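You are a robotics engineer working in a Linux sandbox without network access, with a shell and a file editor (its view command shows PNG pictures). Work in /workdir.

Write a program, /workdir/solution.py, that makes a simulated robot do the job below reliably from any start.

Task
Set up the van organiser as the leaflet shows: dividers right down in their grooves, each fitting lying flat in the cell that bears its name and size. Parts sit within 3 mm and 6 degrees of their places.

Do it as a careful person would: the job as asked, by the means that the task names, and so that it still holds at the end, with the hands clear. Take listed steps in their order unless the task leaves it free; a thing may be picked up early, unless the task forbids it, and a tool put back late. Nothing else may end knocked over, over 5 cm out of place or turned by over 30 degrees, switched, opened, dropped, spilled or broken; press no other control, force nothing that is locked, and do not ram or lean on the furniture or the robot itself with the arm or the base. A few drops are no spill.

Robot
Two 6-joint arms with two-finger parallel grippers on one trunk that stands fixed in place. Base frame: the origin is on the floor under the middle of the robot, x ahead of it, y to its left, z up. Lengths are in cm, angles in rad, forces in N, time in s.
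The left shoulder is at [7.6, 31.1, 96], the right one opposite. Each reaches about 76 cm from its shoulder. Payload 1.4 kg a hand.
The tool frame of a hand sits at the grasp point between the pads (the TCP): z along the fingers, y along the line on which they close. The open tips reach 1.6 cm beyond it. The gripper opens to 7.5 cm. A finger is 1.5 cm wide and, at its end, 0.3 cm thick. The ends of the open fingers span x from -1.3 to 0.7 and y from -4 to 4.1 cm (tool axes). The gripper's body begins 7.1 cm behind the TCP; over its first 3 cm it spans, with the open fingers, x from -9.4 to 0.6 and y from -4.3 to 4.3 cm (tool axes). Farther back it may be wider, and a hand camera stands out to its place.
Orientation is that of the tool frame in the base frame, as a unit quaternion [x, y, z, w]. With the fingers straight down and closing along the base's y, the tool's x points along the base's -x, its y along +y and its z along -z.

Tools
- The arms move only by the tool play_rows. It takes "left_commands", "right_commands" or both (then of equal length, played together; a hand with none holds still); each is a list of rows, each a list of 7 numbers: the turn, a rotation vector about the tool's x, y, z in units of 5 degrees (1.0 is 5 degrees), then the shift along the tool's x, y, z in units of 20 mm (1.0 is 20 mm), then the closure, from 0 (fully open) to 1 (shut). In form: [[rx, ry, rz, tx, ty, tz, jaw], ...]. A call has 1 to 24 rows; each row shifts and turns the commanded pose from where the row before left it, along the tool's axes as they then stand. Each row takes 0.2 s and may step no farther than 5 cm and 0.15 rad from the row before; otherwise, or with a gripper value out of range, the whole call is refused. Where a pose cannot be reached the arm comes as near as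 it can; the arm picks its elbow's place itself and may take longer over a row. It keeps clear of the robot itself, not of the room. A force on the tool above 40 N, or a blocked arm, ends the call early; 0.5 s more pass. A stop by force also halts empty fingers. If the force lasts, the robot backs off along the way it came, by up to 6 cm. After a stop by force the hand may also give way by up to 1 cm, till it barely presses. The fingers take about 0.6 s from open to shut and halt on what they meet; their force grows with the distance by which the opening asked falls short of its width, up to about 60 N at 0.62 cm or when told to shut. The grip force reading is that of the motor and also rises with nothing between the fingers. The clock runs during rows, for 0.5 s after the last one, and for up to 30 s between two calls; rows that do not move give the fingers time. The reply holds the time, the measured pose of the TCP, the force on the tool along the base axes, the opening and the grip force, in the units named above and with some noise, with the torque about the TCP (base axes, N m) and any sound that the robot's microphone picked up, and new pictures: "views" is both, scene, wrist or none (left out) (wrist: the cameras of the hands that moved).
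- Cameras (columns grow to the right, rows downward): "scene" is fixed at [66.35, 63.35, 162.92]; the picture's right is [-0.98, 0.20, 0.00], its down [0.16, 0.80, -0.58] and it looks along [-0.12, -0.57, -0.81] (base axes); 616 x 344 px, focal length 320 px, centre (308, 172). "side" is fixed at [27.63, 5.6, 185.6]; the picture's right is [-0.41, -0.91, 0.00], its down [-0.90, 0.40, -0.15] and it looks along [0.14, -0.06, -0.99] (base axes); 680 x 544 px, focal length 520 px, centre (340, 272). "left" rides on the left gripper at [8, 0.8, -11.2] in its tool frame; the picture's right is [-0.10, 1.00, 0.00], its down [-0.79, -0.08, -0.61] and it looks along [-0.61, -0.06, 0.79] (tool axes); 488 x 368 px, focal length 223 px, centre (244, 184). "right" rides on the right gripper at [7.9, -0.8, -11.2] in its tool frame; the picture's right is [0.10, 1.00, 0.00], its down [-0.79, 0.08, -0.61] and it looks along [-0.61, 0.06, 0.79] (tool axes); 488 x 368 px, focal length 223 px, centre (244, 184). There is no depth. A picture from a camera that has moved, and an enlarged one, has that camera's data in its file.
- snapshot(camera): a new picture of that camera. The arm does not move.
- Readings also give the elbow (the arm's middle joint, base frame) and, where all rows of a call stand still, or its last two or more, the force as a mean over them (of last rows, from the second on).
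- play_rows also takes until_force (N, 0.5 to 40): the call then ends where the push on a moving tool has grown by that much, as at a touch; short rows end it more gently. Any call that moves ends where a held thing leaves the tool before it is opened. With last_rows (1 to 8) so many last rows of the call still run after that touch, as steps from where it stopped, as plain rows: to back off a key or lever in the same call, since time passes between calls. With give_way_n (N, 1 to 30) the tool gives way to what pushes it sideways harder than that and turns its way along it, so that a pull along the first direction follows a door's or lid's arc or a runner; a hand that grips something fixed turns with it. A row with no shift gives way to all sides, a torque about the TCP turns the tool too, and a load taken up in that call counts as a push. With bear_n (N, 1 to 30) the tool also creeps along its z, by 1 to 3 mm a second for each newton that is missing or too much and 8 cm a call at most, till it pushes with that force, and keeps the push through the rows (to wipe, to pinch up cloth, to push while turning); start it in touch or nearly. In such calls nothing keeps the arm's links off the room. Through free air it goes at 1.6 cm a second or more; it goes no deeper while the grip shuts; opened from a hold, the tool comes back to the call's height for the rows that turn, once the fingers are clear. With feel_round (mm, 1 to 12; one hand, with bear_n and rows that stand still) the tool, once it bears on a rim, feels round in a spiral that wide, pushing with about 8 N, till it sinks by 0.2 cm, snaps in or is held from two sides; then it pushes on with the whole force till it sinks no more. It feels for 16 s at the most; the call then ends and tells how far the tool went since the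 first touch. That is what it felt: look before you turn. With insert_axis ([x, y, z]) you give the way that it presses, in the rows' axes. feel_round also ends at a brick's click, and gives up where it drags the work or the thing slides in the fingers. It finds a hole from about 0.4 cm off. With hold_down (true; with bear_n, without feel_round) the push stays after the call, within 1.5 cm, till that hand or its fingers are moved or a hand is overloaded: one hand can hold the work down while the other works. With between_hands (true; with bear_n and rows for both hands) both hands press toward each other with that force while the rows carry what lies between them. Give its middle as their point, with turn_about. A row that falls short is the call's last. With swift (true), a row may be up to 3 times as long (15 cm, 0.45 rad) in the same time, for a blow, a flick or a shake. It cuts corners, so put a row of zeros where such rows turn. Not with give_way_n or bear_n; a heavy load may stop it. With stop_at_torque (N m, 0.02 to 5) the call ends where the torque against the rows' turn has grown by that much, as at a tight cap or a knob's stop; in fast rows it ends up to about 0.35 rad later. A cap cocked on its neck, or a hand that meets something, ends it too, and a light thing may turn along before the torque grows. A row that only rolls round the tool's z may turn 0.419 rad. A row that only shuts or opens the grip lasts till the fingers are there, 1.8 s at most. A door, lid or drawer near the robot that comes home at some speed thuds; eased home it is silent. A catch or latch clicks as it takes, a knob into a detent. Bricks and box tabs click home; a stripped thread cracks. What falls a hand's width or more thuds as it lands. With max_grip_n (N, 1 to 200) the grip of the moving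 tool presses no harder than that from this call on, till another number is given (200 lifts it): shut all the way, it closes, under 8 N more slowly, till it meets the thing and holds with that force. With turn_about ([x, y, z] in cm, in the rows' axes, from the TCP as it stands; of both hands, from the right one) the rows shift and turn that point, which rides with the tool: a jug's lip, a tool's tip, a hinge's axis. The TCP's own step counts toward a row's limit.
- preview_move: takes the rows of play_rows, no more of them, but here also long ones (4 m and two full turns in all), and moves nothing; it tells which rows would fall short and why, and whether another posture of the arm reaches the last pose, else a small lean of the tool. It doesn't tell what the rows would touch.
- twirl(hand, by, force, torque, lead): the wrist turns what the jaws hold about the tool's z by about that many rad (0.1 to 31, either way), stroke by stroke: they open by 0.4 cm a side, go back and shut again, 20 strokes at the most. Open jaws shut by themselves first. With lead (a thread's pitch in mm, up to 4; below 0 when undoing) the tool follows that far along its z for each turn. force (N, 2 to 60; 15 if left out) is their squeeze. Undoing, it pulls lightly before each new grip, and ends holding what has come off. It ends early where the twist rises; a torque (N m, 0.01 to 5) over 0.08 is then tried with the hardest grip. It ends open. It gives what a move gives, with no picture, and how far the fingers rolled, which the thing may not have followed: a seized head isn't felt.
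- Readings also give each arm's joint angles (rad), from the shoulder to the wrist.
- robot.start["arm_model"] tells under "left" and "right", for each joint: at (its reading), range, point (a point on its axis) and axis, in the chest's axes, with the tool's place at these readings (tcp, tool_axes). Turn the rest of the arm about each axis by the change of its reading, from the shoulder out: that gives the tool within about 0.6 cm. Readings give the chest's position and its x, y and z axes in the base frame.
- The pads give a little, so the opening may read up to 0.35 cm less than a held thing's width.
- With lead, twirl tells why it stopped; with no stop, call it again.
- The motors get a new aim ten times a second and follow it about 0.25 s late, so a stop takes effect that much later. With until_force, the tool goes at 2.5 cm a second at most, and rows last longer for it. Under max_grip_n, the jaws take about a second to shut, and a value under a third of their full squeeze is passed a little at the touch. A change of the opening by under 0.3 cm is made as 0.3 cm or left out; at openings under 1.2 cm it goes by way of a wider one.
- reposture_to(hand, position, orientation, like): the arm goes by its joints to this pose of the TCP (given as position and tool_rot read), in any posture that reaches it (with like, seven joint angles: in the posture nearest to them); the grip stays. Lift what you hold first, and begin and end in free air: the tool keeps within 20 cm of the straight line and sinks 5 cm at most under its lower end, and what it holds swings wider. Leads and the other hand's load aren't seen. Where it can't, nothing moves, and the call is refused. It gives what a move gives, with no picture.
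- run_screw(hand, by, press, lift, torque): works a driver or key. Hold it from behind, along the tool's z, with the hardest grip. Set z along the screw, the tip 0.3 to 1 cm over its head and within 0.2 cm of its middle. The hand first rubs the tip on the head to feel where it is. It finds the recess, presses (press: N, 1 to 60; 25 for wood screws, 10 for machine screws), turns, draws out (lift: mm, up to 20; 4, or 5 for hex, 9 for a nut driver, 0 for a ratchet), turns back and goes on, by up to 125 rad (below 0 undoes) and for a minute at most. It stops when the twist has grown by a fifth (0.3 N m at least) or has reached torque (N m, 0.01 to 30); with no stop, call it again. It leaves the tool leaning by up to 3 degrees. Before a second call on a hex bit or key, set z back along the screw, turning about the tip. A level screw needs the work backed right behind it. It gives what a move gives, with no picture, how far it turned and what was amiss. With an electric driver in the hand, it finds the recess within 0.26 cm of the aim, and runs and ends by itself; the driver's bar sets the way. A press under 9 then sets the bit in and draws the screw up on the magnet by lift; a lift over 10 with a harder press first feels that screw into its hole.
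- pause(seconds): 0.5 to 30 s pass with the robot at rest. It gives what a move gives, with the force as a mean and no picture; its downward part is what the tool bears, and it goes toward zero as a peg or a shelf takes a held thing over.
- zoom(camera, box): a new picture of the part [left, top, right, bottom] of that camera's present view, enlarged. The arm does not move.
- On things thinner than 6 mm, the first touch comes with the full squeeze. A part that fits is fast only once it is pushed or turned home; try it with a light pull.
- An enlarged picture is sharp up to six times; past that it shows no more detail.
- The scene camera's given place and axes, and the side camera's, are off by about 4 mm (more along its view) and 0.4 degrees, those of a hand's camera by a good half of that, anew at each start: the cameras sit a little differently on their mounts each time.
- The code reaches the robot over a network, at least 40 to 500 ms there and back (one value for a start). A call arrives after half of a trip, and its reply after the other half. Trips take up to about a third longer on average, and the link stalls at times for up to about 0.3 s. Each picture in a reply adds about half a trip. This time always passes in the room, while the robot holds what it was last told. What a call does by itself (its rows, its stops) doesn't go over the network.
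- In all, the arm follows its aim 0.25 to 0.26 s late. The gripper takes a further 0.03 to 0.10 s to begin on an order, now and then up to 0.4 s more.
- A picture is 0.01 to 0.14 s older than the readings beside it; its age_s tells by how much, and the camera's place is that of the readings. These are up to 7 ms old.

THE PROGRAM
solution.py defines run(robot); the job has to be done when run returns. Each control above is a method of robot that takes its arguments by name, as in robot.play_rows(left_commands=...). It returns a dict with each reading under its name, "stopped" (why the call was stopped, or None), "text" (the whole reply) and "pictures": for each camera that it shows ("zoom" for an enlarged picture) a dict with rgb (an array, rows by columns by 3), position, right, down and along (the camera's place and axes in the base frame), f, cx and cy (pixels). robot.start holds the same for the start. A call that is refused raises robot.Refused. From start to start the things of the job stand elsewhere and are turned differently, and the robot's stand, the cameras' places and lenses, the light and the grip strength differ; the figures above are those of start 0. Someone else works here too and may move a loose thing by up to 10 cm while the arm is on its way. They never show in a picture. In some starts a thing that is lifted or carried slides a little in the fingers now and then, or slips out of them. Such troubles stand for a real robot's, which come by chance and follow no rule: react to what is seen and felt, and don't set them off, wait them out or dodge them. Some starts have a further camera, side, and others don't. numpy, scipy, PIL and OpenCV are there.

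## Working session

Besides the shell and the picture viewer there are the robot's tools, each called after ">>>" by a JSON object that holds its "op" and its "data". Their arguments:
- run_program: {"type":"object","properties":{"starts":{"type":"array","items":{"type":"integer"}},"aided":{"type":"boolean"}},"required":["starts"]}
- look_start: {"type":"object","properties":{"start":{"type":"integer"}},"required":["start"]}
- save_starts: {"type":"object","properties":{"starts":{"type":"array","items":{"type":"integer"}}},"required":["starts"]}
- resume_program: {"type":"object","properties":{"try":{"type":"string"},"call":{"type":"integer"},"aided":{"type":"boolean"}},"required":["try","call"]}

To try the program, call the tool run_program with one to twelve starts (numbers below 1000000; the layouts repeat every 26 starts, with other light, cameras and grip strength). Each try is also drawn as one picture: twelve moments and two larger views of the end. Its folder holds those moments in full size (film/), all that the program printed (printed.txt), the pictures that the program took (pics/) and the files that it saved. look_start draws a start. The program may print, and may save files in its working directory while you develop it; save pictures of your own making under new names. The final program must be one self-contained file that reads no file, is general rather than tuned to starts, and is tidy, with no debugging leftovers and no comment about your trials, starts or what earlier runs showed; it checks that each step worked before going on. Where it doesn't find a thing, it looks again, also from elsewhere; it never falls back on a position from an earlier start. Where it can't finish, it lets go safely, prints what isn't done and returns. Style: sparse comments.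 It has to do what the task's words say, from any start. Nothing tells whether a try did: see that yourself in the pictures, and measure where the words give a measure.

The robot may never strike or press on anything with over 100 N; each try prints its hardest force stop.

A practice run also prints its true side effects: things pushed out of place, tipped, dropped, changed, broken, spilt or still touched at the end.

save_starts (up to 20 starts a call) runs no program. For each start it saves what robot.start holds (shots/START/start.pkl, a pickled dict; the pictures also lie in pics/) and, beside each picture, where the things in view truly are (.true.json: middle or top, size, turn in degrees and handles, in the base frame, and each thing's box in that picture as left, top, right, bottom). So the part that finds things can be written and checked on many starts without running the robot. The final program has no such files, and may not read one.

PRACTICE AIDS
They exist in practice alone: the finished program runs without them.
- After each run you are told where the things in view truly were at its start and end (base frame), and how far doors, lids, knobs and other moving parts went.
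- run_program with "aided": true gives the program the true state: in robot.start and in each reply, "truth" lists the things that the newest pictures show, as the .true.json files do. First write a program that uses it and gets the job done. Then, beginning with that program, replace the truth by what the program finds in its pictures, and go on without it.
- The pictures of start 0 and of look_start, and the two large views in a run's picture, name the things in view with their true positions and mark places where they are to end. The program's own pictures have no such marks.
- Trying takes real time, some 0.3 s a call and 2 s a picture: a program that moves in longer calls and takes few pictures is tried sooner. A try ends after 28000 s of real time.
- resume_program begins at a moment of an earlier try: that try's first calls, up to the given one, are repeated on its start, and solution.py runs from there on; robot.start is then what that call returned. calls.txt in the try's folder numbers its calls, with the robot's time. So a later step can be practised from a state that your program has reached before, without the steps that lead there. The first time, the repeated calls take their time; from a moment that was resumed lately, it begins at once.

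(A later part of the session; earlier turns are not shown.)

>>> {"op": "run_program", "data": {"starts": [1,4,8,22], "aided": true}}

```text
start 1: the program ran to its end; ended at 999 s after 569 calls; force stops 0; side effects: none; picture: runs/019_start1/film.png
truly, at the start (base frame, cm): large cross middle [39.9, -28.0, 74.5], turned 166.0 degrees; yellow divider middle [47.8, 37.0, 75.0], turned -90.0 degrees; large tee middle [52.2, -47.8, 73.8], turned -141.0 degrees; yellow divider middle [47.8, 33.6, 75.0], turned -90.0 degrees; large elbow middle [72.8, 27.5, 73.9], turned -173.0 degrees; yellow divider middle [47.8, 30.2, 75.0], turned -90.0 degrees; large coupling middle [38.1, -20.0, 74.1], turned -174.0 degrees; small coupling middle [62.0, 20.6, 74.2], turned 126.0 degrees; yellow divider middle [47.8, 26.8, 75.0], turned -90.0 degrees; small elbow middle [69.6, -29.7, 74.2], turned 169.0 degrees; yellow divider middle [47.8, 23.4, 75.0], turned -90.0 degrees; small tee middle [64.1, -38.0, 74.2], turned -170.0 degrees; yellow divider middle [47.8, 20.0, 75.0], turned -90.0 degrees; small cross middle [54.2, -30.5, 74.2], turned -171.0 degrees; blue thermometer middle [64.8, 47.4, 74.3], turned -90.0 degrees; red thermometer middle [64.8, 54.6, 74.3], turned -90.0 degrees
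truly, at the end (base frame, cm): large cross middle [39.9, -28.0, 74.5], turned 166.0 degrees; yellow divider middle [47.8, 37.0, 75.0], turned -90.0 degrees; large tee middle [52.1, -47.8, 73.8], turned -141.0 degrees; yellow divider middle [47.8, 33.6, 75.0], turned -90.0 degrees; large elbow middle [72.8, 27.5, 73.9], turned -173.0 degrees; yellow divider middle [47.8, 30.2, 75.0], turned -90.0 degrees; large coupling middle [45.9, -32.9, 74.5], turned -106.0 degrees; small coupling middle [62.0, 20.6, 74.2], turned 125.0 degrees; yellow divider middle [47.8, 26.8, 75.0], turned -90.0 degrees; small elbow middle [69.6, -29.7, 74.2], turned 169.0 degrees; yellow divider middle [47.8, 23.4, 75.0], turned -90.0 degrees; small tee middle [64.1, -38.0, 74.2], turned -170.0 degrees; yellow divider middle [51.1, -6.3, 75.4], turned -90.0 degrees; small cross middle [54.2, -30.5, 74.2], turned -171.0 degrees
Stopped: it is taking too long.
Not in place: divider, divider, divider, divider, divider, divider, cross 22, tee 22, elbow 22, coupling 22, cross 15, tee 15, elbow 15, coupling 15

start 4: the program ran to its end; ended at 1843 s after 1053 calls; force stops 0; side effects: none; picture: runs/019_start4/film.png
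truly, at the start (base frame, cm): large cross middle [41.9, -33.0, 74.5], turned -25.0 degrees; yellow divider middle [47.8, 37.0, 75.0], turned -90.0 degrees; large tee middle [54.3, -43.5, 74.5], turned 79.0 degrees; yellow divider middle [47.8, 33.6, 75.0], turned -90.0 degrees; large elbow middle [68.2, 23.8, 74.5], turned 106.0 degrees; yellow divider middle [47.8, 30.2, 75.0], turned -90.0 degrees; large coupling middle [46.5, -43.9, 74.5], turned -80.0 degrees; small coupling middle [65.9, 29.9, 74.2], turned 35.0 degrees; yellow divider middle [47.8, 26.8, 75.0], turned -90.0 degrees; small elbow middle [72.6, -37.7, 73.7], turned -6.0 degrees; yellow divider middle [47.8, 23.4, 75.0], turned -90.0 degrees; small tee middle [65.8, -39.5, 74.2], turned -82.0 degrees; yellow divider middle [47.8, 20.0, 75.0], turned -90.0 degrees; small cross middle [38.3, -12.2, 73.8], turned 136.0 degrees; van organiser middle [56.3, -3.0, 75.2], turned -90.0 degrees; organiser kit board middle [55.3, -3.0, 73.2], turned -90.0 degrees
truly, at the end (base frame, cm): large cross middle [61.0, 8.8, 74.9], turned -90.0 degrees; yellow divider middle [51.1, 8.8, 75.4], turned -89.0 degrees; large tee middle [61.2, -1.7, 74.9], turned -89.0 degrees; yellow divider middle [51.0, -0.2, 75.4], turned -90.0 degrees; large elbow middle [61.2, -10.9, 74.9], turned -90.0 degrees; yellow divider middle [51.1, -9.3, 75.4], turned -90.0 degrees; large coupling middle [61.2, -18.2, 74.9], turned 0.0 degrees; small coupling middle [50.9, 11.8, 74.6], turned 1.0 degrees; yellow divider middle [61.1, 2.8, 75.4], turned -90.0 degrees; small elbow middle [51.1, 4.1, 74.6], turned -90.0 degrees; yellow divider middle [61.2, -6.2, 75.4], turned -90.0 degrees; small tee middle [51.1, -4.8, 74.6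], turned -90.0 degrees; yellow divider middle [61.3, -15.2, 75.4], turned -90.0 degrees; small cross middle [51.2, -15.3, 74.6], turned -180.0 degrees
All dividers and fittings are in place.

start 8: the program ran to its end; ended at 570 s after 291 calls; force stops 0; side effects: none; picture: runs/019_start8/film.png
truly, at the start (base frame, cm): large cross middle [34.5, -30.0, 74.5], turned 179.0 degrees; yellow divider middle [42.8, 27.0, 75.0], turned -90.0 degrees; large tee middle [47.2, -51.8, 74.5], turned -128.0 degrees; yellow divider middle [42.8, 23.6, 75.0], turned -90.0 degrees; large elbow middle [59.7, 10.5, 74.5], turned 37.0 degrees; yellow divider middle [42.8, 20.2, 75.0], turned -90.0 degrees; large coupling middle [39.3, -55.9, 74.2], turned 98.0 degrees; small coupling middle [72.3, 17.5, 73.0], turned -127.0 degrees; yellow divider middle [42.8, 16.8, 75.0], turned -90.0 degrees; small elbow middle [69.6, -44.9, 73.0], turned 1.0 degrees; yellow divider middle [42.8, 13.4, 75.0], turned -90.0 degrees; small tee middle [60.8, -49.5, 74.2], turned -82.0 degrees; yellow divider middle [42.8, 10.0, 75.0], turned -90.0 degrees; small cross middle [35.8, -44.0, 74.2], turned 144.0 degrees; blue thermometer middle [59.8, 37.4, 74.3], turned -90.0 degrees; red thermometer middle [59.8, 44.6, 74.3], turned -90.0 degrees
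truly, at the end (base frame, cm): large cross middle [34.5, -30.0, 74.5], turned 180.0 degrees; yellow divider middle [42.8, 27.0, 75.0], turned -90.0 degrees; large tee middle [47.2, -51.8, 74.5], turned -128.0 degrees; yellow divider middle [42.8, 23.6, 75.0], turned -90.0 degrees; large elbow middle [59.7, 10.5, 74.5], turned 37.0 degrees; yellow divider middle [42.8, 20.2, 75.0], turned -90.0 degrees; large coupling middle [41.2, -36.1, 74.5], turned -150.0 degrees; small coupling middle [72.3, 17.5, 73.0], turned -127.0 degrees; yellow divider middle [42.8, 16.8, 75.0], turned -90.0 degrees; small elbow middle [69.6, -44.9, 73.0], turned 1.0 degrees; yellow divider middle [42.8, 13.4, 75.0], turned -90.0 degrees; small tee middle [60.8, -49.5, 74.2], turned -82.0 degrees; yellow divider middle [45.9, -6.0, 75.5], turned -177.0 degrees; small cross middle [35.8, -44.0, 74.2], turned 144.0 degrees; blue valve cap middle [58.3, 51.5, 73.5], turned -90.0 degrees
Stopped: it is taking too long.
Not in place: divider, divider, divider, divider, divider, divider, cross 22, tee 22, elbow 22, coupling 22, cross 15, tee 15, elbow 15, coupling 15

start 22: the program ran to its end; ended at 1428 s after 844 calls; force stops 0; side effects: none; picture: runs/019_start22/film.png
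truly, at the start (base frame, cm): large cross middle [52.8, -37.1, 74.1], turned 172.0 degrees; yellow divider middle [47.8, 47.0, 75.0], turned -90.0 degrees; large tee middle [71.6, -37.8, 73.3], turned -170.0 degrees; yellow divider middle [47.8, 43.6, 75.0], turned -90.0 degrees; large elbow middle [69.9, 41.7, 74.5], turned -140.0 degrees; yellow divider middle [47.8, 40.2, 75.0], turned -90.0 degrees; large coupling middle [40.6, -15.0, 74.5], turned -11.0 degrees; small coupling middle [63.2, 30.7, 74.2], turned -107.0 degrees; yellow divider middle [47.8, 36.8, 75.0], turned -90.0 degrees; small elbow middle [63.6, -18.5, 74.2], turned -174.0 degrees; yellow divider middle [47.8, 33.4, 75.0], turned -90.0 degrees; small tee middle [75.6, -25.3, 73.0], turned -149.0 degrees; yellow divider middle [47.8, 30.0, 75.0], turned -90.0 degrees; small cross middle [50.7, -20.3, 74.2], turned 72.0 degrees; van organiser middle [56.3, 7.0, 75.2], turned -90.0 degrees; organiser kit board middle [55.3, 7.0, 73.2], turned -90.0 degrees
truly, at the end (base frame, cm): large cross middle [61.0, 18.9, 74.9], turned 90.0 degrees; yellow divider middle [50.8, 19.0, 75.4], turned -90.0 degrees; large tee middle [61.1, 8.5, 74.9], turned -89.0 degrees; yellow divider middle [50.8, 10.0, 75.4], turned -90.0 degrees; large elbow middle [61.0, -0.5, 74.9], turned -90.0 degrees; yellow divider middle [50.9, 1.0, 75.4], turned -90.0 degrees; large coupling middle [61.0, -8.0, 74.9], turned -1.0 degrees; small coupling middle [63.2, 30.7, 74.2], turned -107.0 degrees; yellow divider middle [60.9, 13.0, 75.4], turned -90.0 degrees; small elbow middle [63.6, -18.5, 74.2], turned -174.0 degrees; yellow divider middle [60.9, 4.0, 75.4], turned -90.0 degrees; small tee middle [75.6, -25.3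, 73.0], turned -149.0 degrees; yellow divider middle [61.0, -5.0, 75.4], turned -90.0 degrees; small cross middle [50.8, -5.1, 74.6], turned 90.0 degrees
Stopped: it is taking too long.
Not in place: tee 15, elbow 15, coupling 15
```

```bash
cd /workdir; for k in 1 4 8 22; do echo "=== $k"; grep -n "^PUT\|TROUBLE\|DONE\|MOVED\|STOP\|LOST\|ROUND\|FIND\|MISSING\|REFUS\|SHOVED\|TIGHT" runs/019_start$k/log.txt | cut -c1-190; done
```

```text
=== 1
39:PUT coupling 22 right 2.9 from [-18.3 -17.1   0.8] to [-10.5 -30.    1.3] w 2.596 z [ 0.21  0.06 -0.98] 191.5
43:SHOVED 0.051 -1.028 0.003
53:SHOVED -0.002 -0.616 -0.002
55:ROUND
60:PUT divider left 1.3 from [-8.5 23.   1.8] to [-5.1  7.6  2.2] w 0.2 z [ 0.31  0.   -0.95] 252.6
85:PUT divider right 0.3 from [-5.1  8.2  2.1] to [  5.1 -13.5   2.2] w 0.2 z [ 0.5  -0.04 -0.87] 325.9
107:TROUBLE placing divider the divider is not in its groove
122:TROUBLE placing divider the divider is not in its groove
134:MOVED van organiser [-0.1  0.   2. ] -> [-0.5  0.   2. ] 0 -91.0
138:TROUBLE placing divider the divider is not in its groove
153:TROUBLE placing divider the divider is not in its groove
168:TROUBLE placing divider the divider is not in its groove
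183:TROUBLE placing divider the divider is not in its groove
198:TROUBLE placing divider the divider is not in its groove
199:TROUBLE divider the divider could not be set down
233:PUT divider right 0.2 from [ -6.1 -10.7   1.7] to [  4.2 -13.6   2.2] w 0.2 z [ 0.38  0.37 -0.85] 745.0
236:TROUBLE divider the divider has gone
241:PUT divider right 1.6 from [ -6.  -10.8   1.7] to [  4.3 -13.6   2.2] w 0.2 z [ 0.73  0.28 -0.63] 775.1
263:TROUBLE placing divider the divider is not in its groove
278:TROUBLE placing divider the divider is not in its groove
293:TROUBLE placing divider the divider is not in its groove
308:TROUBLE placing divider the divider is not in its groove
320:SHOVED -0.21 1.294 -0.004
324:TROUBLE placing divider the divider is not in its groove
=== 4
39:ROUND
44:PUT divider left 1.4 from [-8.6 23.1  1.8] to [-5.2  9.1  2.2] w 0.2 z [ 0.3  -0.01 -0.95] 203.3
69:PUT divider right 0.3 from [-5.1  9.1  2.2] to [  5.  -11.9   2.2] w 0.2 z [ 0.56 -0.   -0.83] 273.1
95:DONE divider 2 356.1
100:PUT divider left 2.4 from [-8.5 26.5  1.8] to [ 5.  -3.   2.2] w 0.2 z [ 0.72  0.   -0.7 ] 374.9
125:DONE divider 1 473.2
130:PUT divider left 0.5 from [-8.6 29.9  1.8] to [4.9 5.9 2.2] w 0.2 z [ 0.62  0.   -0.79] 487.7
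155:DONE divider 1 568.5
160:PUT divider left 0.5 from [-8.7 33.3  1.9] to [-5.1 -6.2  2.2] w 0.2 z [ 0.61  0.   -0.79] 579.7
185:DONE divider 1 664.8
190:PUT divider left 0.2 from [-8.5 36.7  2. ] to [-5.2  2.8  2.2] w 0.2 z [ 0.44  0.   -0.9 ] 681.3
211:TROUBLE placing divider the divider is not in its groove
219:STOP left None "clock: 750.8\nleft_position: [50.16, -0.31, 80.73]\nleft_tool_rot: [0.006, 0.964, 0.018, 0.265]\nleft_wrist_force: [6.2, -4.8, -2.7]\nleft_torque: [0.11, -0.01, -0.07]\nl
231:DONE divider 1 778.6
236:PUT divider left 0.1 from [-8.6 40.2  2. ] to [-5.1 11.8  2.2] w 0.2 z [ 0.24  0.01 -0.97] 792.4
261:DONE divider 1 857.3
264:PUT cross 22 right 6.5 from [-14.4 -30.    1.3] to [-14.5 -19.    1.3] w 2.596 z [ 0.27 -0.01 -0.96] 869.9
278:PUT cross 22 left 4.2 from [-14.6 -18.8   1.3] to [ 4.9 11.8  1.7] w 2.596 z [ 0.62 -0.22 -0.76] 913.7
294:PUT cross 22 left 2.2 from [ 4.6 11.7  1.7] to [ 4.8 11.9  1.7] w 2.596 z [ 0.65 -0.03 -0.76] 983.4
308:DONE cross 22 3 1028.6
311:PUT tee 22 right 6.1 from [ -0.7 -40.8   1.3] to [ -6.5 -30.7   1.3] w 2.596 z [ 0.41 -0.08 -0.91] 1041.5
325:PUT tee 22 right 3.9 from [ -6.6 -30.7   1.3] to [3.6 1.3 1.7] w 2.596 z [ 0.08 -0.63 -0.77] 1083.4
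339:DONE tee 22 2 1140.6
342:PUT elbow 22 left 5.0 from [13.4 26.   1.3] to [-14.8 -22.3   1.3] w 2.596 z [ 0.76  0.22 -0.61] 1157.0
360:PUT elbow 22 right 2.2 from [-14.7 -21.7   1.3] to [ 3.7 -6.4  1.7] w 2.596 z [-0.04  0.54 -0.84] 1235.7
374:DONE elbow 22 2 1285.9
377:PUT coupling 22 right 1.6 from [ -9.9 -41.    1.3] to [  5.  -15.2   1.7] w 2.596 z [ 0.07 -0.37 -0.93] 1291.4
391:DONE coupling 22 1 1352.3
394:PUT cross 15 right 1.9 from [-18.1  -9.2   0.6] to [ -5.1 -12.2   1.4] w 1.93 z [ 0.41  0.2  -0.89] 1357.9
408:DONE cross 15 1 1403.9
411:PUT tee 15 right 2.5 from [  8.2 -36.7   1. ] to [-6.6 -1.7  1.4] w 1.93 z [ 0.61  0.1  -0.78] 1409.2
425:DONE tee 15 1 1458.0
428:PUT elbow 15 right 10.5 from [ 14.9 -35.9   0.8] to [-15.2  17.    1. ] w 4.552 z [ 0.76 -0.09 -0.64] 1464.0
437:      look right no tray [ 0  0 18 73] MISSING
438:TROUBLE placing elbow 15 the tray has moved
440:FIND TRAY [-0.14 -0.22  0.  ] False
448:PUT elbow 15 left 1.9 from [-14.9  17.    1. ] to [-6.6  8.6  1.4] w 1.93 z [ 0.07  0.23 -0.97] 1562.8
462:DONE elbow 15 2 1610.9
465:PUT coupling 15 left 2.4 from [ 9.6 33.2  1. ] to [-5.2 14.8  1.4] w 1.93 z [ 0.46  0.33 -0.83] 1616.1
479:DONE coupling 15 1 1664.1
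480:ROUND
485:DONE divider 0 1688.8
490:DONE divider 0 1700.2
495:DONE divider 0 1725.7
500:DONE divider 0 1736.0
505:DONE divider 0 1757.1
510:DONE divider 0 1777.0
513:DONE cross 22 0 1781.4
516:DONE tee 22 0 1785.3
519:DONE elbow 22 0 1801.6
522:DONE coupling 22 0 1805.8
525:DONE cross 15 0 1812.6
528:DONE tee 15 0 1816.8
531:DONE elbow 15 0 1822.2
534:DONE coupling 15 0 1837.1
=== 8
40:PUT coupling 22 right 2.9 from [-12.3 -44.3   1. ] to [-10.5 -24.    1.3] w 2.596 z [ 0.01  0.17 -0.99] 187.9
55:TROUBLE placing coupling 22 the coupling 22 has slid in the fingers
67:ROUND
72:PUT divider right 0.2 from [-8.5 23.1  1.9] to [  5.  -11.9   2.2] w 0.2 z [ 0.44  0.   -0.9 ] 283.3
75:TROUBLE divider the divider has gone
80:PUT divider right 1.9 from [-8.5 23.   1.8] to [  5.  -12.    2.2] w 0.2 z [ 0.72 -0.02 -0.7 ] 319.3
83:TROUBLE divider the divider has gone
88:PUT divider right 3.7 from [-8.6 23.   1.9] to [  5.  -12.    2.2] w 0.2 z [ 0.31  0.   -0.95] 354.5
91:TROUBLE divider the divider has gone
96:PUT divider left 1.2 from [-8.5 23.   1.7] to [-5.1  9.   2.2] w 0.2 z [ 0.37 -0.01 -0.93] 390.7
109:TROUBLE placing divider the hand met something
116:TROUBLE placing divider the hand met something
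123:TROUBLE placing divider the hand met something
138:TROUBLE placing divider the divider is not in its groove
145:TROUBLE placing divider the hand met something
152:TROUBLE placing divider the hand met something
167:TROUBLE placing divider the divider is not in its groove
168:TROUBLE divider the divider could not be set down
=== 22
40:ROUND
45:PUT divider left 0.8 from [-8.5 23.   1.8] to [  5.  -12.    2.2] w 0.2 z [ 0.72 -0.   -0.7 ] 199.9
66:TROUBLE placing divider the divider is not in its groove
85:DONE divider 1 320.1
90:PUT divider left 0.3 from [-8.6 26.5  1.8] to [ 5.1 -3.   2.2] w 0.2 z [ 0.56  0.   -0.83] 333.1
111:TROUBLE placing divider the divider is not in its groove
130:DONE divider 1 432.9
135:PUT divider left 0.2 from [-8.6 29.9  1.9] to [4.8 5.9 2.2] w 0.2 z [ 0.43  0.   -0.9 ] 447.9
160:DONE divider 1 518.9
165:PUT divider left 0.1 from [-8.7 33.3  2.1] to [-5.4 -6.   2.2] w 0.2 z [ 0.31  0.   -0.95] 533.9
190:DONE divider 1 600.9
195:PUT divider left 0.1 from [-8.6 36.7  1.9] to [-5.3  3.   2.2] w 0.2 z [ 0.17  0.   -0.99] 614.7
220:DONE divider 1 679.4
225:PUT divider left 0.1 from [-8.6 40.1  2.1] to [-5.2 12.   2.2] w 0.2 z [ 0.17  0.   -0.98] 691.1
250:DONE divider 1 756.8
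253:PUT cross 22 right 3.7 from [ -3.7 -44.5   1. ] to [-14.5 -30.    1.3] w 2.596 z [ 0.37  0.19 -0.91] 767.5
267:PUT cross 22 left 1.7 from [-14.8 -29.9   1.3] to [ 4.6 12.   1.7] w 2.596 z [ 0.43 -0.32 -0.84] 811.7
278:TROUBLE placing cross 22 the cross 22 has slid in the fingers
290:DONE cross 22 2 902.6
293:PUT tee 22 right 8.9 from [ 15.  -43.9   0.1] to [-15.2 -28.9   1.3] w 2.596 z [ 0.64  0.31 -0.71] 917.1
296:TROUBLE tee 22 the hand met something
299:PUT tee 22 right 8.8 from [ 15.1 -44.1   0.3] to [-14.5  20.3   1.3] w 2.596 z [ 0.71  0.36 -0.6 ] 937.6
313:PUT tee 22 left 1.7 from [-14.6  20.1   1.3] to [3.3 1.5 1.7] w 2.596 z [-0.05 -0.52 -0.85] 1000.5
327:DONE tee 22 3 1055.5
330:PUT elbow 22 left 6.9 from [14.2 36.8  1.4] to [ -4.  -10.8   1.7] w 2.596 z [ 0.52  0.27 -0.81] 1061.6
344:PUT elbow 22 left 3.2 from [ -4.4 -10.8   1.7] to [ 3.5 -6.2  1.7] w 2.596 z [ 0.01 -0.62 -0.78] 1109.5
360:PUT elbow 22 left 3.9 from [ 3.5 -6.5  1.7] to [ 3.4 -6.2  1.7] w 2.596 z [ 0.62  0.01 -0.78] 1174.4
374:DONE elbow 22 3 1215.5
377:PUT coupling 22 right 2.2 from [-15.7 -22.    1.3] to [  4.8 -15.1   1.7] w 2.596 z [ 0.51 -0.08 -0.86] 1229.3
384:STOP right stopped in row 5 (right hand): the held thing left the tool; the commanded pose is now the measured one "clock: 1247.1\nleft_position: [23.37, 48.76, 101.03]\nleft_tool_rot: [
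385:TROUBLE placing coupling 22 the arm was stopped
386:TROUBLE coupling 22 the arm was stopped
388:MOVED large coupling [-15.7 -22.    1.3] -> [-20.9 -20.1   0.1] 22 -7.0
406:PUT coupling 22 right 2.3 from [-20.9 -20.    0.1] to [  4.8 -14.8   1.7] w 2.596 z [ 0.49 -0.04 -0.87] 1280.0
420:DONE coupling 22 2 1327.9
423:PUT cross 15 right 1.9 from [ -5.7 -27.3   1. ] to [ -5.5 -12.    1.4] w 1.93 z [ 0.23 -0.07 -0.97] 1333.2
437:DONE cross 15 1 1375.0
440:TROUBLE tee 15 the hands cannot get at the tee 15
443:TROUBLE tee 15 the hands cannot get at the tee 15
446:TROUBLE tee 15 the hands cannot get at the tee 15
449:TROUBLE tee 15 the hands cannot get at the tee 15
452:TROUBLE tee 15 the hands cannot get at the tee 15
```

```bash
cd /workdir; sed -n 1,140p runs/019_start1/log.txt | cut -c1-200
```

```text
origin [56.3 -3.  73.2] [57.  -5.  73.2]
      look right [ 10.23 -22.52  -2.02] [379 379 496 497] 
      look right [2.14 1.21 3.14] [358 367 479 488] 
      look right [-2.93 -1.29 -2.89] [448 449 569 570] 
      look right [-2.65 -0.36 -0.37] [346 347 484 499] 
      look right [1.21 1.09 0.51] [426 427 526 528] 
      look right [-0.24 -0.85  0.95] [311 314 418 422] 
      look right [ 1.14  0.2  -0.37] [356 356 415 456] 
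      look right no tray  
      look right no tray  
      look right [-1.12  1.6  -0.42] [ 75  75 130 130] 
      look right no tray  
      look right [-1.62 -1.21 -1.39] [365 365 486 488] 
      look left [  4.96 -22.34   2.39] [392 392 509 509] 
      look left [ 0.27  0.91 -3.42] [292 295 314 391] 
      look left [ 0.33 -0.   -1.44] [339 350 342 462] 
      look left [-0.65 -0.77  0.36] [363 374 489 545] 
      look left [-0.39 -0.15 -0.16] [488 490 599 602] 
      look left [-0.48  0.04 -0.37] [258 289 388 450] 
      look left [ 0.07 -1.64 -0.59] [413 422 533 567] 
      look left no tray  
      look left no tray [ 9  9 41 41] 
      look left [-2.36  1.06 -0.55] [101 102 171 172] 
      look left no tray  
      look left [ 0.12  0.71 -0.51] [374 379 489 500] 
leaflet 104.013 18.75 -4.75 -1.0
spots [[-16.5 -25.3   1.1  28.7  22.7  15.7  13.5  23.5  17.7  11.6   9.3]
 [ -3.9 -45.2   0.1  12.8  22.4  18.   13.2  13.5  16.8  11.7   8.8]
 [ -2.1 -27.6   1.    8.4   9.8   9.2   8.1  19.1  15.5  11.3   9.2]
 [ 16.8  30.2   0.   -1.8   3.6  10.9   8.2  -1.3   5.8  11.6   8.5]
 [  7.8 -35.4   1.   -1.8   5.6   6.6   6.1  -1.3  13.6  10.2   7.7]
 [ 13.4 -26.8   1.   -1.8  -1.4   5.4   4.2  -1.3   5.4  10.4   5.3]
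 [-18.8 -17.2   0.4  -1.8  -1.4   7.7  12.4  -1.3  -1.    7.2   9.2]
 [  5.8  23.6   1.   -1.8  -1.4  -1.    1.2  -1.3  -1.   -0.7   6. ]]
      look right [ 0.71 -0.34  1.29] [19 19 55 55] 
    1 inspect coupling 22 0.94 d [  5.6   2.3   4.7  10.6 -17.6   7.2] ERR [-0.9  0.4  0.1] yaw 0.2 tilt 18/19
      look right [ 0.46  0.57 -0.4 ] [ 77  77 113 113] 
    2 inspect coupling 22 0.87 d [-0.2 -0.9 -0.6 -0.   0.3 -0.2] ERR [-0.8 -0.6 -0.5] yaw -0.0 tilt 18/19
PUT coupling 22 right 2.9 from [-18.3 -17.1   0.8] to [-10.5 -30.    1.3] w 2.596 z [ 0.21  0.06 -0.98] 191.5
      look right [-3.19 -1.14  0.63] [ 44  48 119 144] 
    3 home coupling 22 0.84 d [ 0.8  0.9  0.2 -0.  -1.   0.2] ERR [-0.1  0.4 -0.1] yaw 0.2 tilt 19/19
      look right [-2.49  9.5   0.12] [ 0  0 48 49] 
SHOVED 0.051 -1.028 0.003
    4 home coupling 22 0.81 d [ 0.4  0.3  0.  -0.  -0.3  0.1] ERR [0.2 0.7 0. ] yaw 0.3 tilt 19/19
    at [-0.4 -0.3 -0.5  0.1 -0.4 -0.1]
    shut 2.5 2.596 [-1.5  1.  -0.2 -0.4 -0.6 -0. ]
      look right no tray  
    5 grip coupling 22 0.64 d [ 0.5  0.3 -0.1 -0.1 -0.5  0. ] ERR [-1.1 -0.9 -1.1] yaw 0.9 tilt 1/2
      look right no tray  
    6 grip coupling 22 0.72 d [ 0.3  0.2 -0.5 -0.  -0.4 -0.2] ERR [ 0.  -0.2 -1.5] yaw 0.6 tilt 0/2
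    down [-0.1 -0.6 -0.1 -0.2 -0.1 -0.5] [-7.2, -1.3, 2.5]
      look left [ 0.81  7.   -0.56] [ 32  46  99 113] 
SHOVED -0.002 -0.616 -0.002
    7 inspect coupling 15 0.91 d [ 0.5  0.1  0.  -0.  -0.  -5.4] ERR [ 0.8  0.  -0.3] yaw -0.5 tilt 0/0
ROUND
      look left [ 2.03 -3.84  0.82] [ 50  71  89 169] 
      look left [ 0.03 -1.93 -1.6 ] [ 83 160  98 194] 
    8 inspect divider 0.96 d [-0.2 -0.1  0.3  0.   0.1  0. ] ERR [-0.2 -0.1  0.3] yaw 0.1 tilt 0/0
    9 inspect divider 0.96 d [-0.2 -0.1  0.3  0.   0.1  0. ] ERR [-0.2 -0.1  0.3] yaw 0.1 tilt 0/0
PUT divider left 1.3 from [-8.5 23.   1.8] to [-5.1  7.6  2.2] w 0.2 z [ 0.31  0.   -0.95] 252.6
      look left no tray [101 207 173 308] 
    10 home divider 0.89 d [ 0.3  0.2  0.1 -0.1  0.1 -0.1] ERR [0.1 0.2 0.4] yaw -0.1 tilt 0/0
      look left [-2.62 -0.69  0.92] [ 82 161 131 252] 
    11 home divider 0.89 d [ 0.1 -0.1  0.   0.1  0.1 -0.1] ERR [0.2 0.1 0.4] yaw -0.2 tilt 0/0
    at [ 0.5  0.3  0.9  0.1 -0.2  0.1]
    shut 0.16 0.2 [ 0.3  0.2  0.8  0.1 -0.2  0.2]
      look left [-0.17  0.24 -0.53] [174 327 257 479] 
      look right [-0.33  0.43  0.56] [113 207 172 282] 
    12 grip divider 0.85 d [ 0.4  0.   0.5  0.  -0.3 -0. ] ERR [ 0.4 -0.8 -0. ] yaw -0.2 tilt 0/1 tray [  0.6 -14.9] -0.1/0
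      look left [ 0.59 -0.21 -0.2 ] [150 283 219 431] 
      look right [0.33 1.12 1.08] [ 97 173 154 251] 
    13 grip divider 0.90 d [ 0.9  0.   0.6  0.  -0.1  0. ] ERR [ 1.  -0.7  0.7] yaw 0.2 tilt 4/5 tray [  0.5 -14.7] -0.0/0
    slot 0.4 [ 0.9 -0.3  0.5] [ 0.1 -0.2 -0.1] [0.3, -1.9, 3.9] ERR [ 1.1  0.1 -0.4] yaw 0.1 tilt 5/5 tray [  0.5 -14.7] -0.0/0
    slot 0.42 [ 1.8 -0.7  0.1] [0.1 0.  0. ] [3.9, -2.4, -3.4] ERR [ 0.9 -0.3  0.9] yaw -0.1 tilt 5/5 tray [  0.5 -14.7] -0.0/0
    slot 1.3 [ 2.3 -0.7  1. ] [ 0.2 -0.4 -0.1] [2.7, 0.5, 3.5] ERR [ 0.6 -0.3 -0.7] yaw -0.1 tilt 5/6 tray [  0.5 -14.7] -0.0/0
    slot 2.3 [ 2.2 -2.9  2.1] [ 0.2 -0.7  0.3] [-9.4, 4.0, 1.6] ERR [ 1.  -0.8  0.5] yaw 0.6 tilt 1/1 tray [  0.5 -14.7] -0.0/0
      look left [-0.05  0.51 -0.03] [130 244 194 384] 
      look right [0.21 0.76 0.69] [ 71 119 134 201] 
    14 grip divider 0.95 d [-0.1  0.  -0.2  0.   0.   0. ] ERR [ 0.9 -0.5  0.4] yaw 0.7 tilt 1/1 tray [  0.5 -14.9] -0.0/0
    ends [ 0.05 -2.38 14.84  0.04 -2.9  15.91]
      look left [-0.13 -0.26  0.37] [256 476 326 582] 
      look left [ 1.5   0.73 -0.42] [189 332 234 391] 
    15 inspect divider 0.95 d [ 0.1  7.5 -1.1 -3.2  0.   1. ] ERR [-0.7  3.4 -0.1] yaw 0.1 tilt 3/17 tray [ -0.1 -15. ] 0.1/0
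    16 inspect divider 0.95 d [ 0.1  7.5 -1.1 -3.2  0.   1. ] ERR [-0.7  3.4 -0.1] yaw 0.1 tilt 3/17 tray [ -0.1 -15. ] 0.1/0
PUT divider right 0.3 from [-5.1  8.2  2.1] to [  5.1 -13.5   2.2] w 0.2 z [ 0.5  -0.04 -0.87] 325.9
      look right [ 0.8  -2.09 -0.63] [165 277 224 384] 
    17 home divider 0.78 d [ 0.   0.   0.  -0.  -0.   0.1] ERR [-0.7  4.3 -0.2] yaw -0.1 tilt 3/17 tray [ -0.6 -14.4] -0.2/0
      look right [-0.16  0.19  0.24] [105 179 188 294] 
    18 home divider 0.80 d [ 0.   0.2  0.1 -0.  -0.   0.2] ERR [-0.4  4.7 -0.1] yaw 0.1 tilt 3/17 tray [ -0.3 -14.2] -0.2/0
    at [-0.7  0.6 -1.4 -0.1  0.1 -0. ]
    shut 0.16 0.2 [-0.4 -0.7 -0.3  0.4 -0.1 -0. ]
      look right [-0.02 -0.2  -1.29] [156 249 229 370] 
      look right [ 0.34 -0.05 -0.76] [ 97 170 149 251] 
      look left [0.13 0.59 0.95] [163 314 222 397] 
    19 grip divider 0.94 d [-0.5 -0.   0.8 -0.  -0.6 -0. ] ERR [-0.3 -0.1 -0.3] yaw -0.2 tilt 0/0 tray [  0.3 -14.3] -0.0/0
      look right [-0.33 -0.42  0.63] [ 86 152 140 233] 
      look left [0.47 0.14 0.99] [163 314 223 396] 
    20 grip divider 1.00 d [ 0.4 -0.  -0.6 -0.   0.1 -0. ] ERR [ 0.1 -1.2 -0.4] yaw -0.0 tilt 4/4 tray [  0.3 -14.1] 0.0/0
    slot 0.4 [ 0.8  0.4 -0.5] [-0.  -0.2  0. ] [3.9, 0.2, 2.8] ERR [-1.2 -0.8 -2.4] yaw 0.0 tilt 5/5 tray [  0.3 -14.1] 0.0/0
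    slot 0.42 [ 1.  -0.1  0.3] [ 0.   0.3 -0. ] [-1.9, -1.6, -4.2] ERR [-0.  -0.1 -0.2] yaw 0.0 tilt 5/4 tray [  0.3 -14.1] 0.0/0
    slot 1.3 [1.4 1.1 2.4] [-0.1 -0.2 -0.1] [1.5, 0.1, 3.8] ERR [-0.3  0.  -1.5] yaw 0.1 tilt 5/5 tray [  0.3 -14.1] 0.0/0
    slot 2.3 [1.4 3.4 1.2] [ 0.  -0.5 -0.6] [-15.4, -3.9, 0.5] ERR [ 0.  -1.1 -0.6] yaw 0.5 tilt 1/0 tray [  0.3 -14.1] 0.0/0
      look right [-0.09  0.13  1.06] [111 175 157 252] 
      look left [-0.11 -0.11  0.68] [144 269 202 359] 
    21 grip divider 0.89 d [-0.1  0.   0.6  0.   0.1  0. ] ERR [-0.  -0.7  0.3] yaw 0.6 tilt 0/0 tray [  0.1 -14.5] 0.1/0
    ends [-0.63  4.23 14.97 -0.63  5.08 15.67]
TROUBLE placing divider the divider is not in its groove
      look right [ 0.12  0.13 -2.42] [ 93 170 148 251] 
      look left [0.48 0.09 1.2 ] [158 313 215 395] 
    22 grip divider 0.90 d [ 0.2 -0.   0.7 -0.  -0.2 -0. ] ERR [ 0.3 -0.8 -0.1] yaw 0.1 tilt 0/0 tray [  0.2 -14.5] 0.0/0
      look right [ 0.78 -1.41  1.41] [ 84 149 137 228] 
      look left [0.52 0.61 0.97] [157 312 216 395] 
    23 grip divider 0.99 d [ 0.  -0.  -1.5 -0.  -0.1 -0. ] ERR [-0.7 -0.6 -0.6] yaw 0.0 tilt 5/5 tray [  0.  -14.1] -0.1/0
    slot 0.4 [-0.6  0.2 -1.2] [-0.2 -0.   0.1] [0.5, -0.9, 3.6] ERR [ 0.  -1.  -1.2] yaw -0.0 tilt 5/5 tray [  0.  -14.1] -0.1/0
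    slot 0.42 [ 1.5  0.  -0.6] [ 0.3 -0.1 -0.1] [-0.5, -1.6, -5.0] ERR [-0.1 -1.1  0.2] yaw -0.2 tilt 5/5 tray [  0.  -14.1] -0.1/0
    slot 1.3 [ 1.9 -0.1  2.3] [ 0.1 -0.4 -0. ] [0.9, 0.4, 4.3] ERR [-0.4 -1.3 -1.4] yaw -0.1 tilt 5/5 tray [  0.  -14.1] -0.1/0
    slot 2.3 [1.6 2.1 1. ] [-0.1 -0.6 -0.3] [-12.8, -2.6, 1.0] ERR [-0.1 -0.7 -0.8] yaw 0.3 tilt 1/0 tray [  0.  -14.1] -0.1/0
      look right [-0.4   0.46  0.65] [109 174 155 250] 
      look left [-0.05  0.08  0.82] [153 272 212 363] 
    24 grip divider 0.86 d [-0.1 -0.   0.5  0.   0.2  0. ] ERR [-0.3 -0.2 -0.1] yaw 0.3 tilt 0/0 tray [ -0.1 -14.5] 0.0/0
    ends [-0.58  2.96 14.55 -0.58  3.47 15.15]
TROUBLE placing divider the divider is not in its groove
      look right [ 0.59 -0.01 -0.84] [ 96 171 151 252] 
      look left [-0.37 -0.62 -0.28] [165 314 224 396] 
    25 grip divider 0.90 d [-0.1 -0.   0.7 -0.  -0.  -0. ] ERR [0.4 0.3 0.3] yaw 0.1 tilt 0/0 tray [ -0.  -14.4] -0.0/0
      look right [ 0.67 -1.46  0.65] [ 86 152 138 231] 
      look left [-0.27 -0.13  0.28] [163 314 220 396] 
    26 grip divider 0.99 d [ 0.3 -0.  -1.3 -0.  -0.1 -0. ] ERR [-0.4 -0.5 -0.3] yaw -0.0 tilt 5/4 tray [ -0.4 -14. ] -0.1/0
    slot 0.4 [-7.1 -2.5 -5.7] [ 0.2  1.2 -0.1] [2.2, -0.3, 1.6] ERR [ 0.5 -0.6 -0.7] yaw -0.1 tilt 4/3 tray [  3.6 -14. ] -0.1/-1
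    slot 0.42 [ 0.  -0.8  0.3] [-0.  -0.2  0.1] [14.0, 3.5, -2.5] ERR [-0.1 -2.  -0.8] yaw -0.2 tilt 5/5 tray [  3.6 -14. ] -0.1/-1
    slot 1.3 [ 1.8 -0.5  3.2] [ 0.2 -0.6  0.1] [-0.2, -1.2, 4.3] ERR [-0.1 -0.7 -1.3] yaw -0.3 tilt 6/5 tray [  3.6 -14. ] -0.1/-1
    slot 2.3 [14.1  4.2 16.7] [ 0.1 -3.2 -0.2] [-14.8, -3.3, 5.0] ERR [-0.1 -0.8 -1.8] yaw 0.0 tilt 3/3 tray [  3.6 -14. ] -0.1/-1
      look right [6.68 1.75 1.  ] [ 70 137 121 212] 
MOVED van organiser [-0.1  0.   2. ] -> [-0.5  0.   2. ] 0 -91.0
      look left [2.14 0.82 1.01] [163 295 217 383] 
    27 grip divider 0.94 d [ 1.1 -0.  -0.5 -0.   0.4 -0. ] ERR [ 1.6 -0.1 -0.4] yaw 0.2 tilt 3/3 tray [  1.7 -14.2] -0.7/-1
    ends [17.95  5.12 31.02 17.79  6.75 36.3 ]
TROUBLE placing divider the divider is not in its groove
      look right [ 0.62  0.73 -2.3 ] [107 184 160 266] 
      look left [1.2  0.59 0.7 ] [173 324 235 411] 
```

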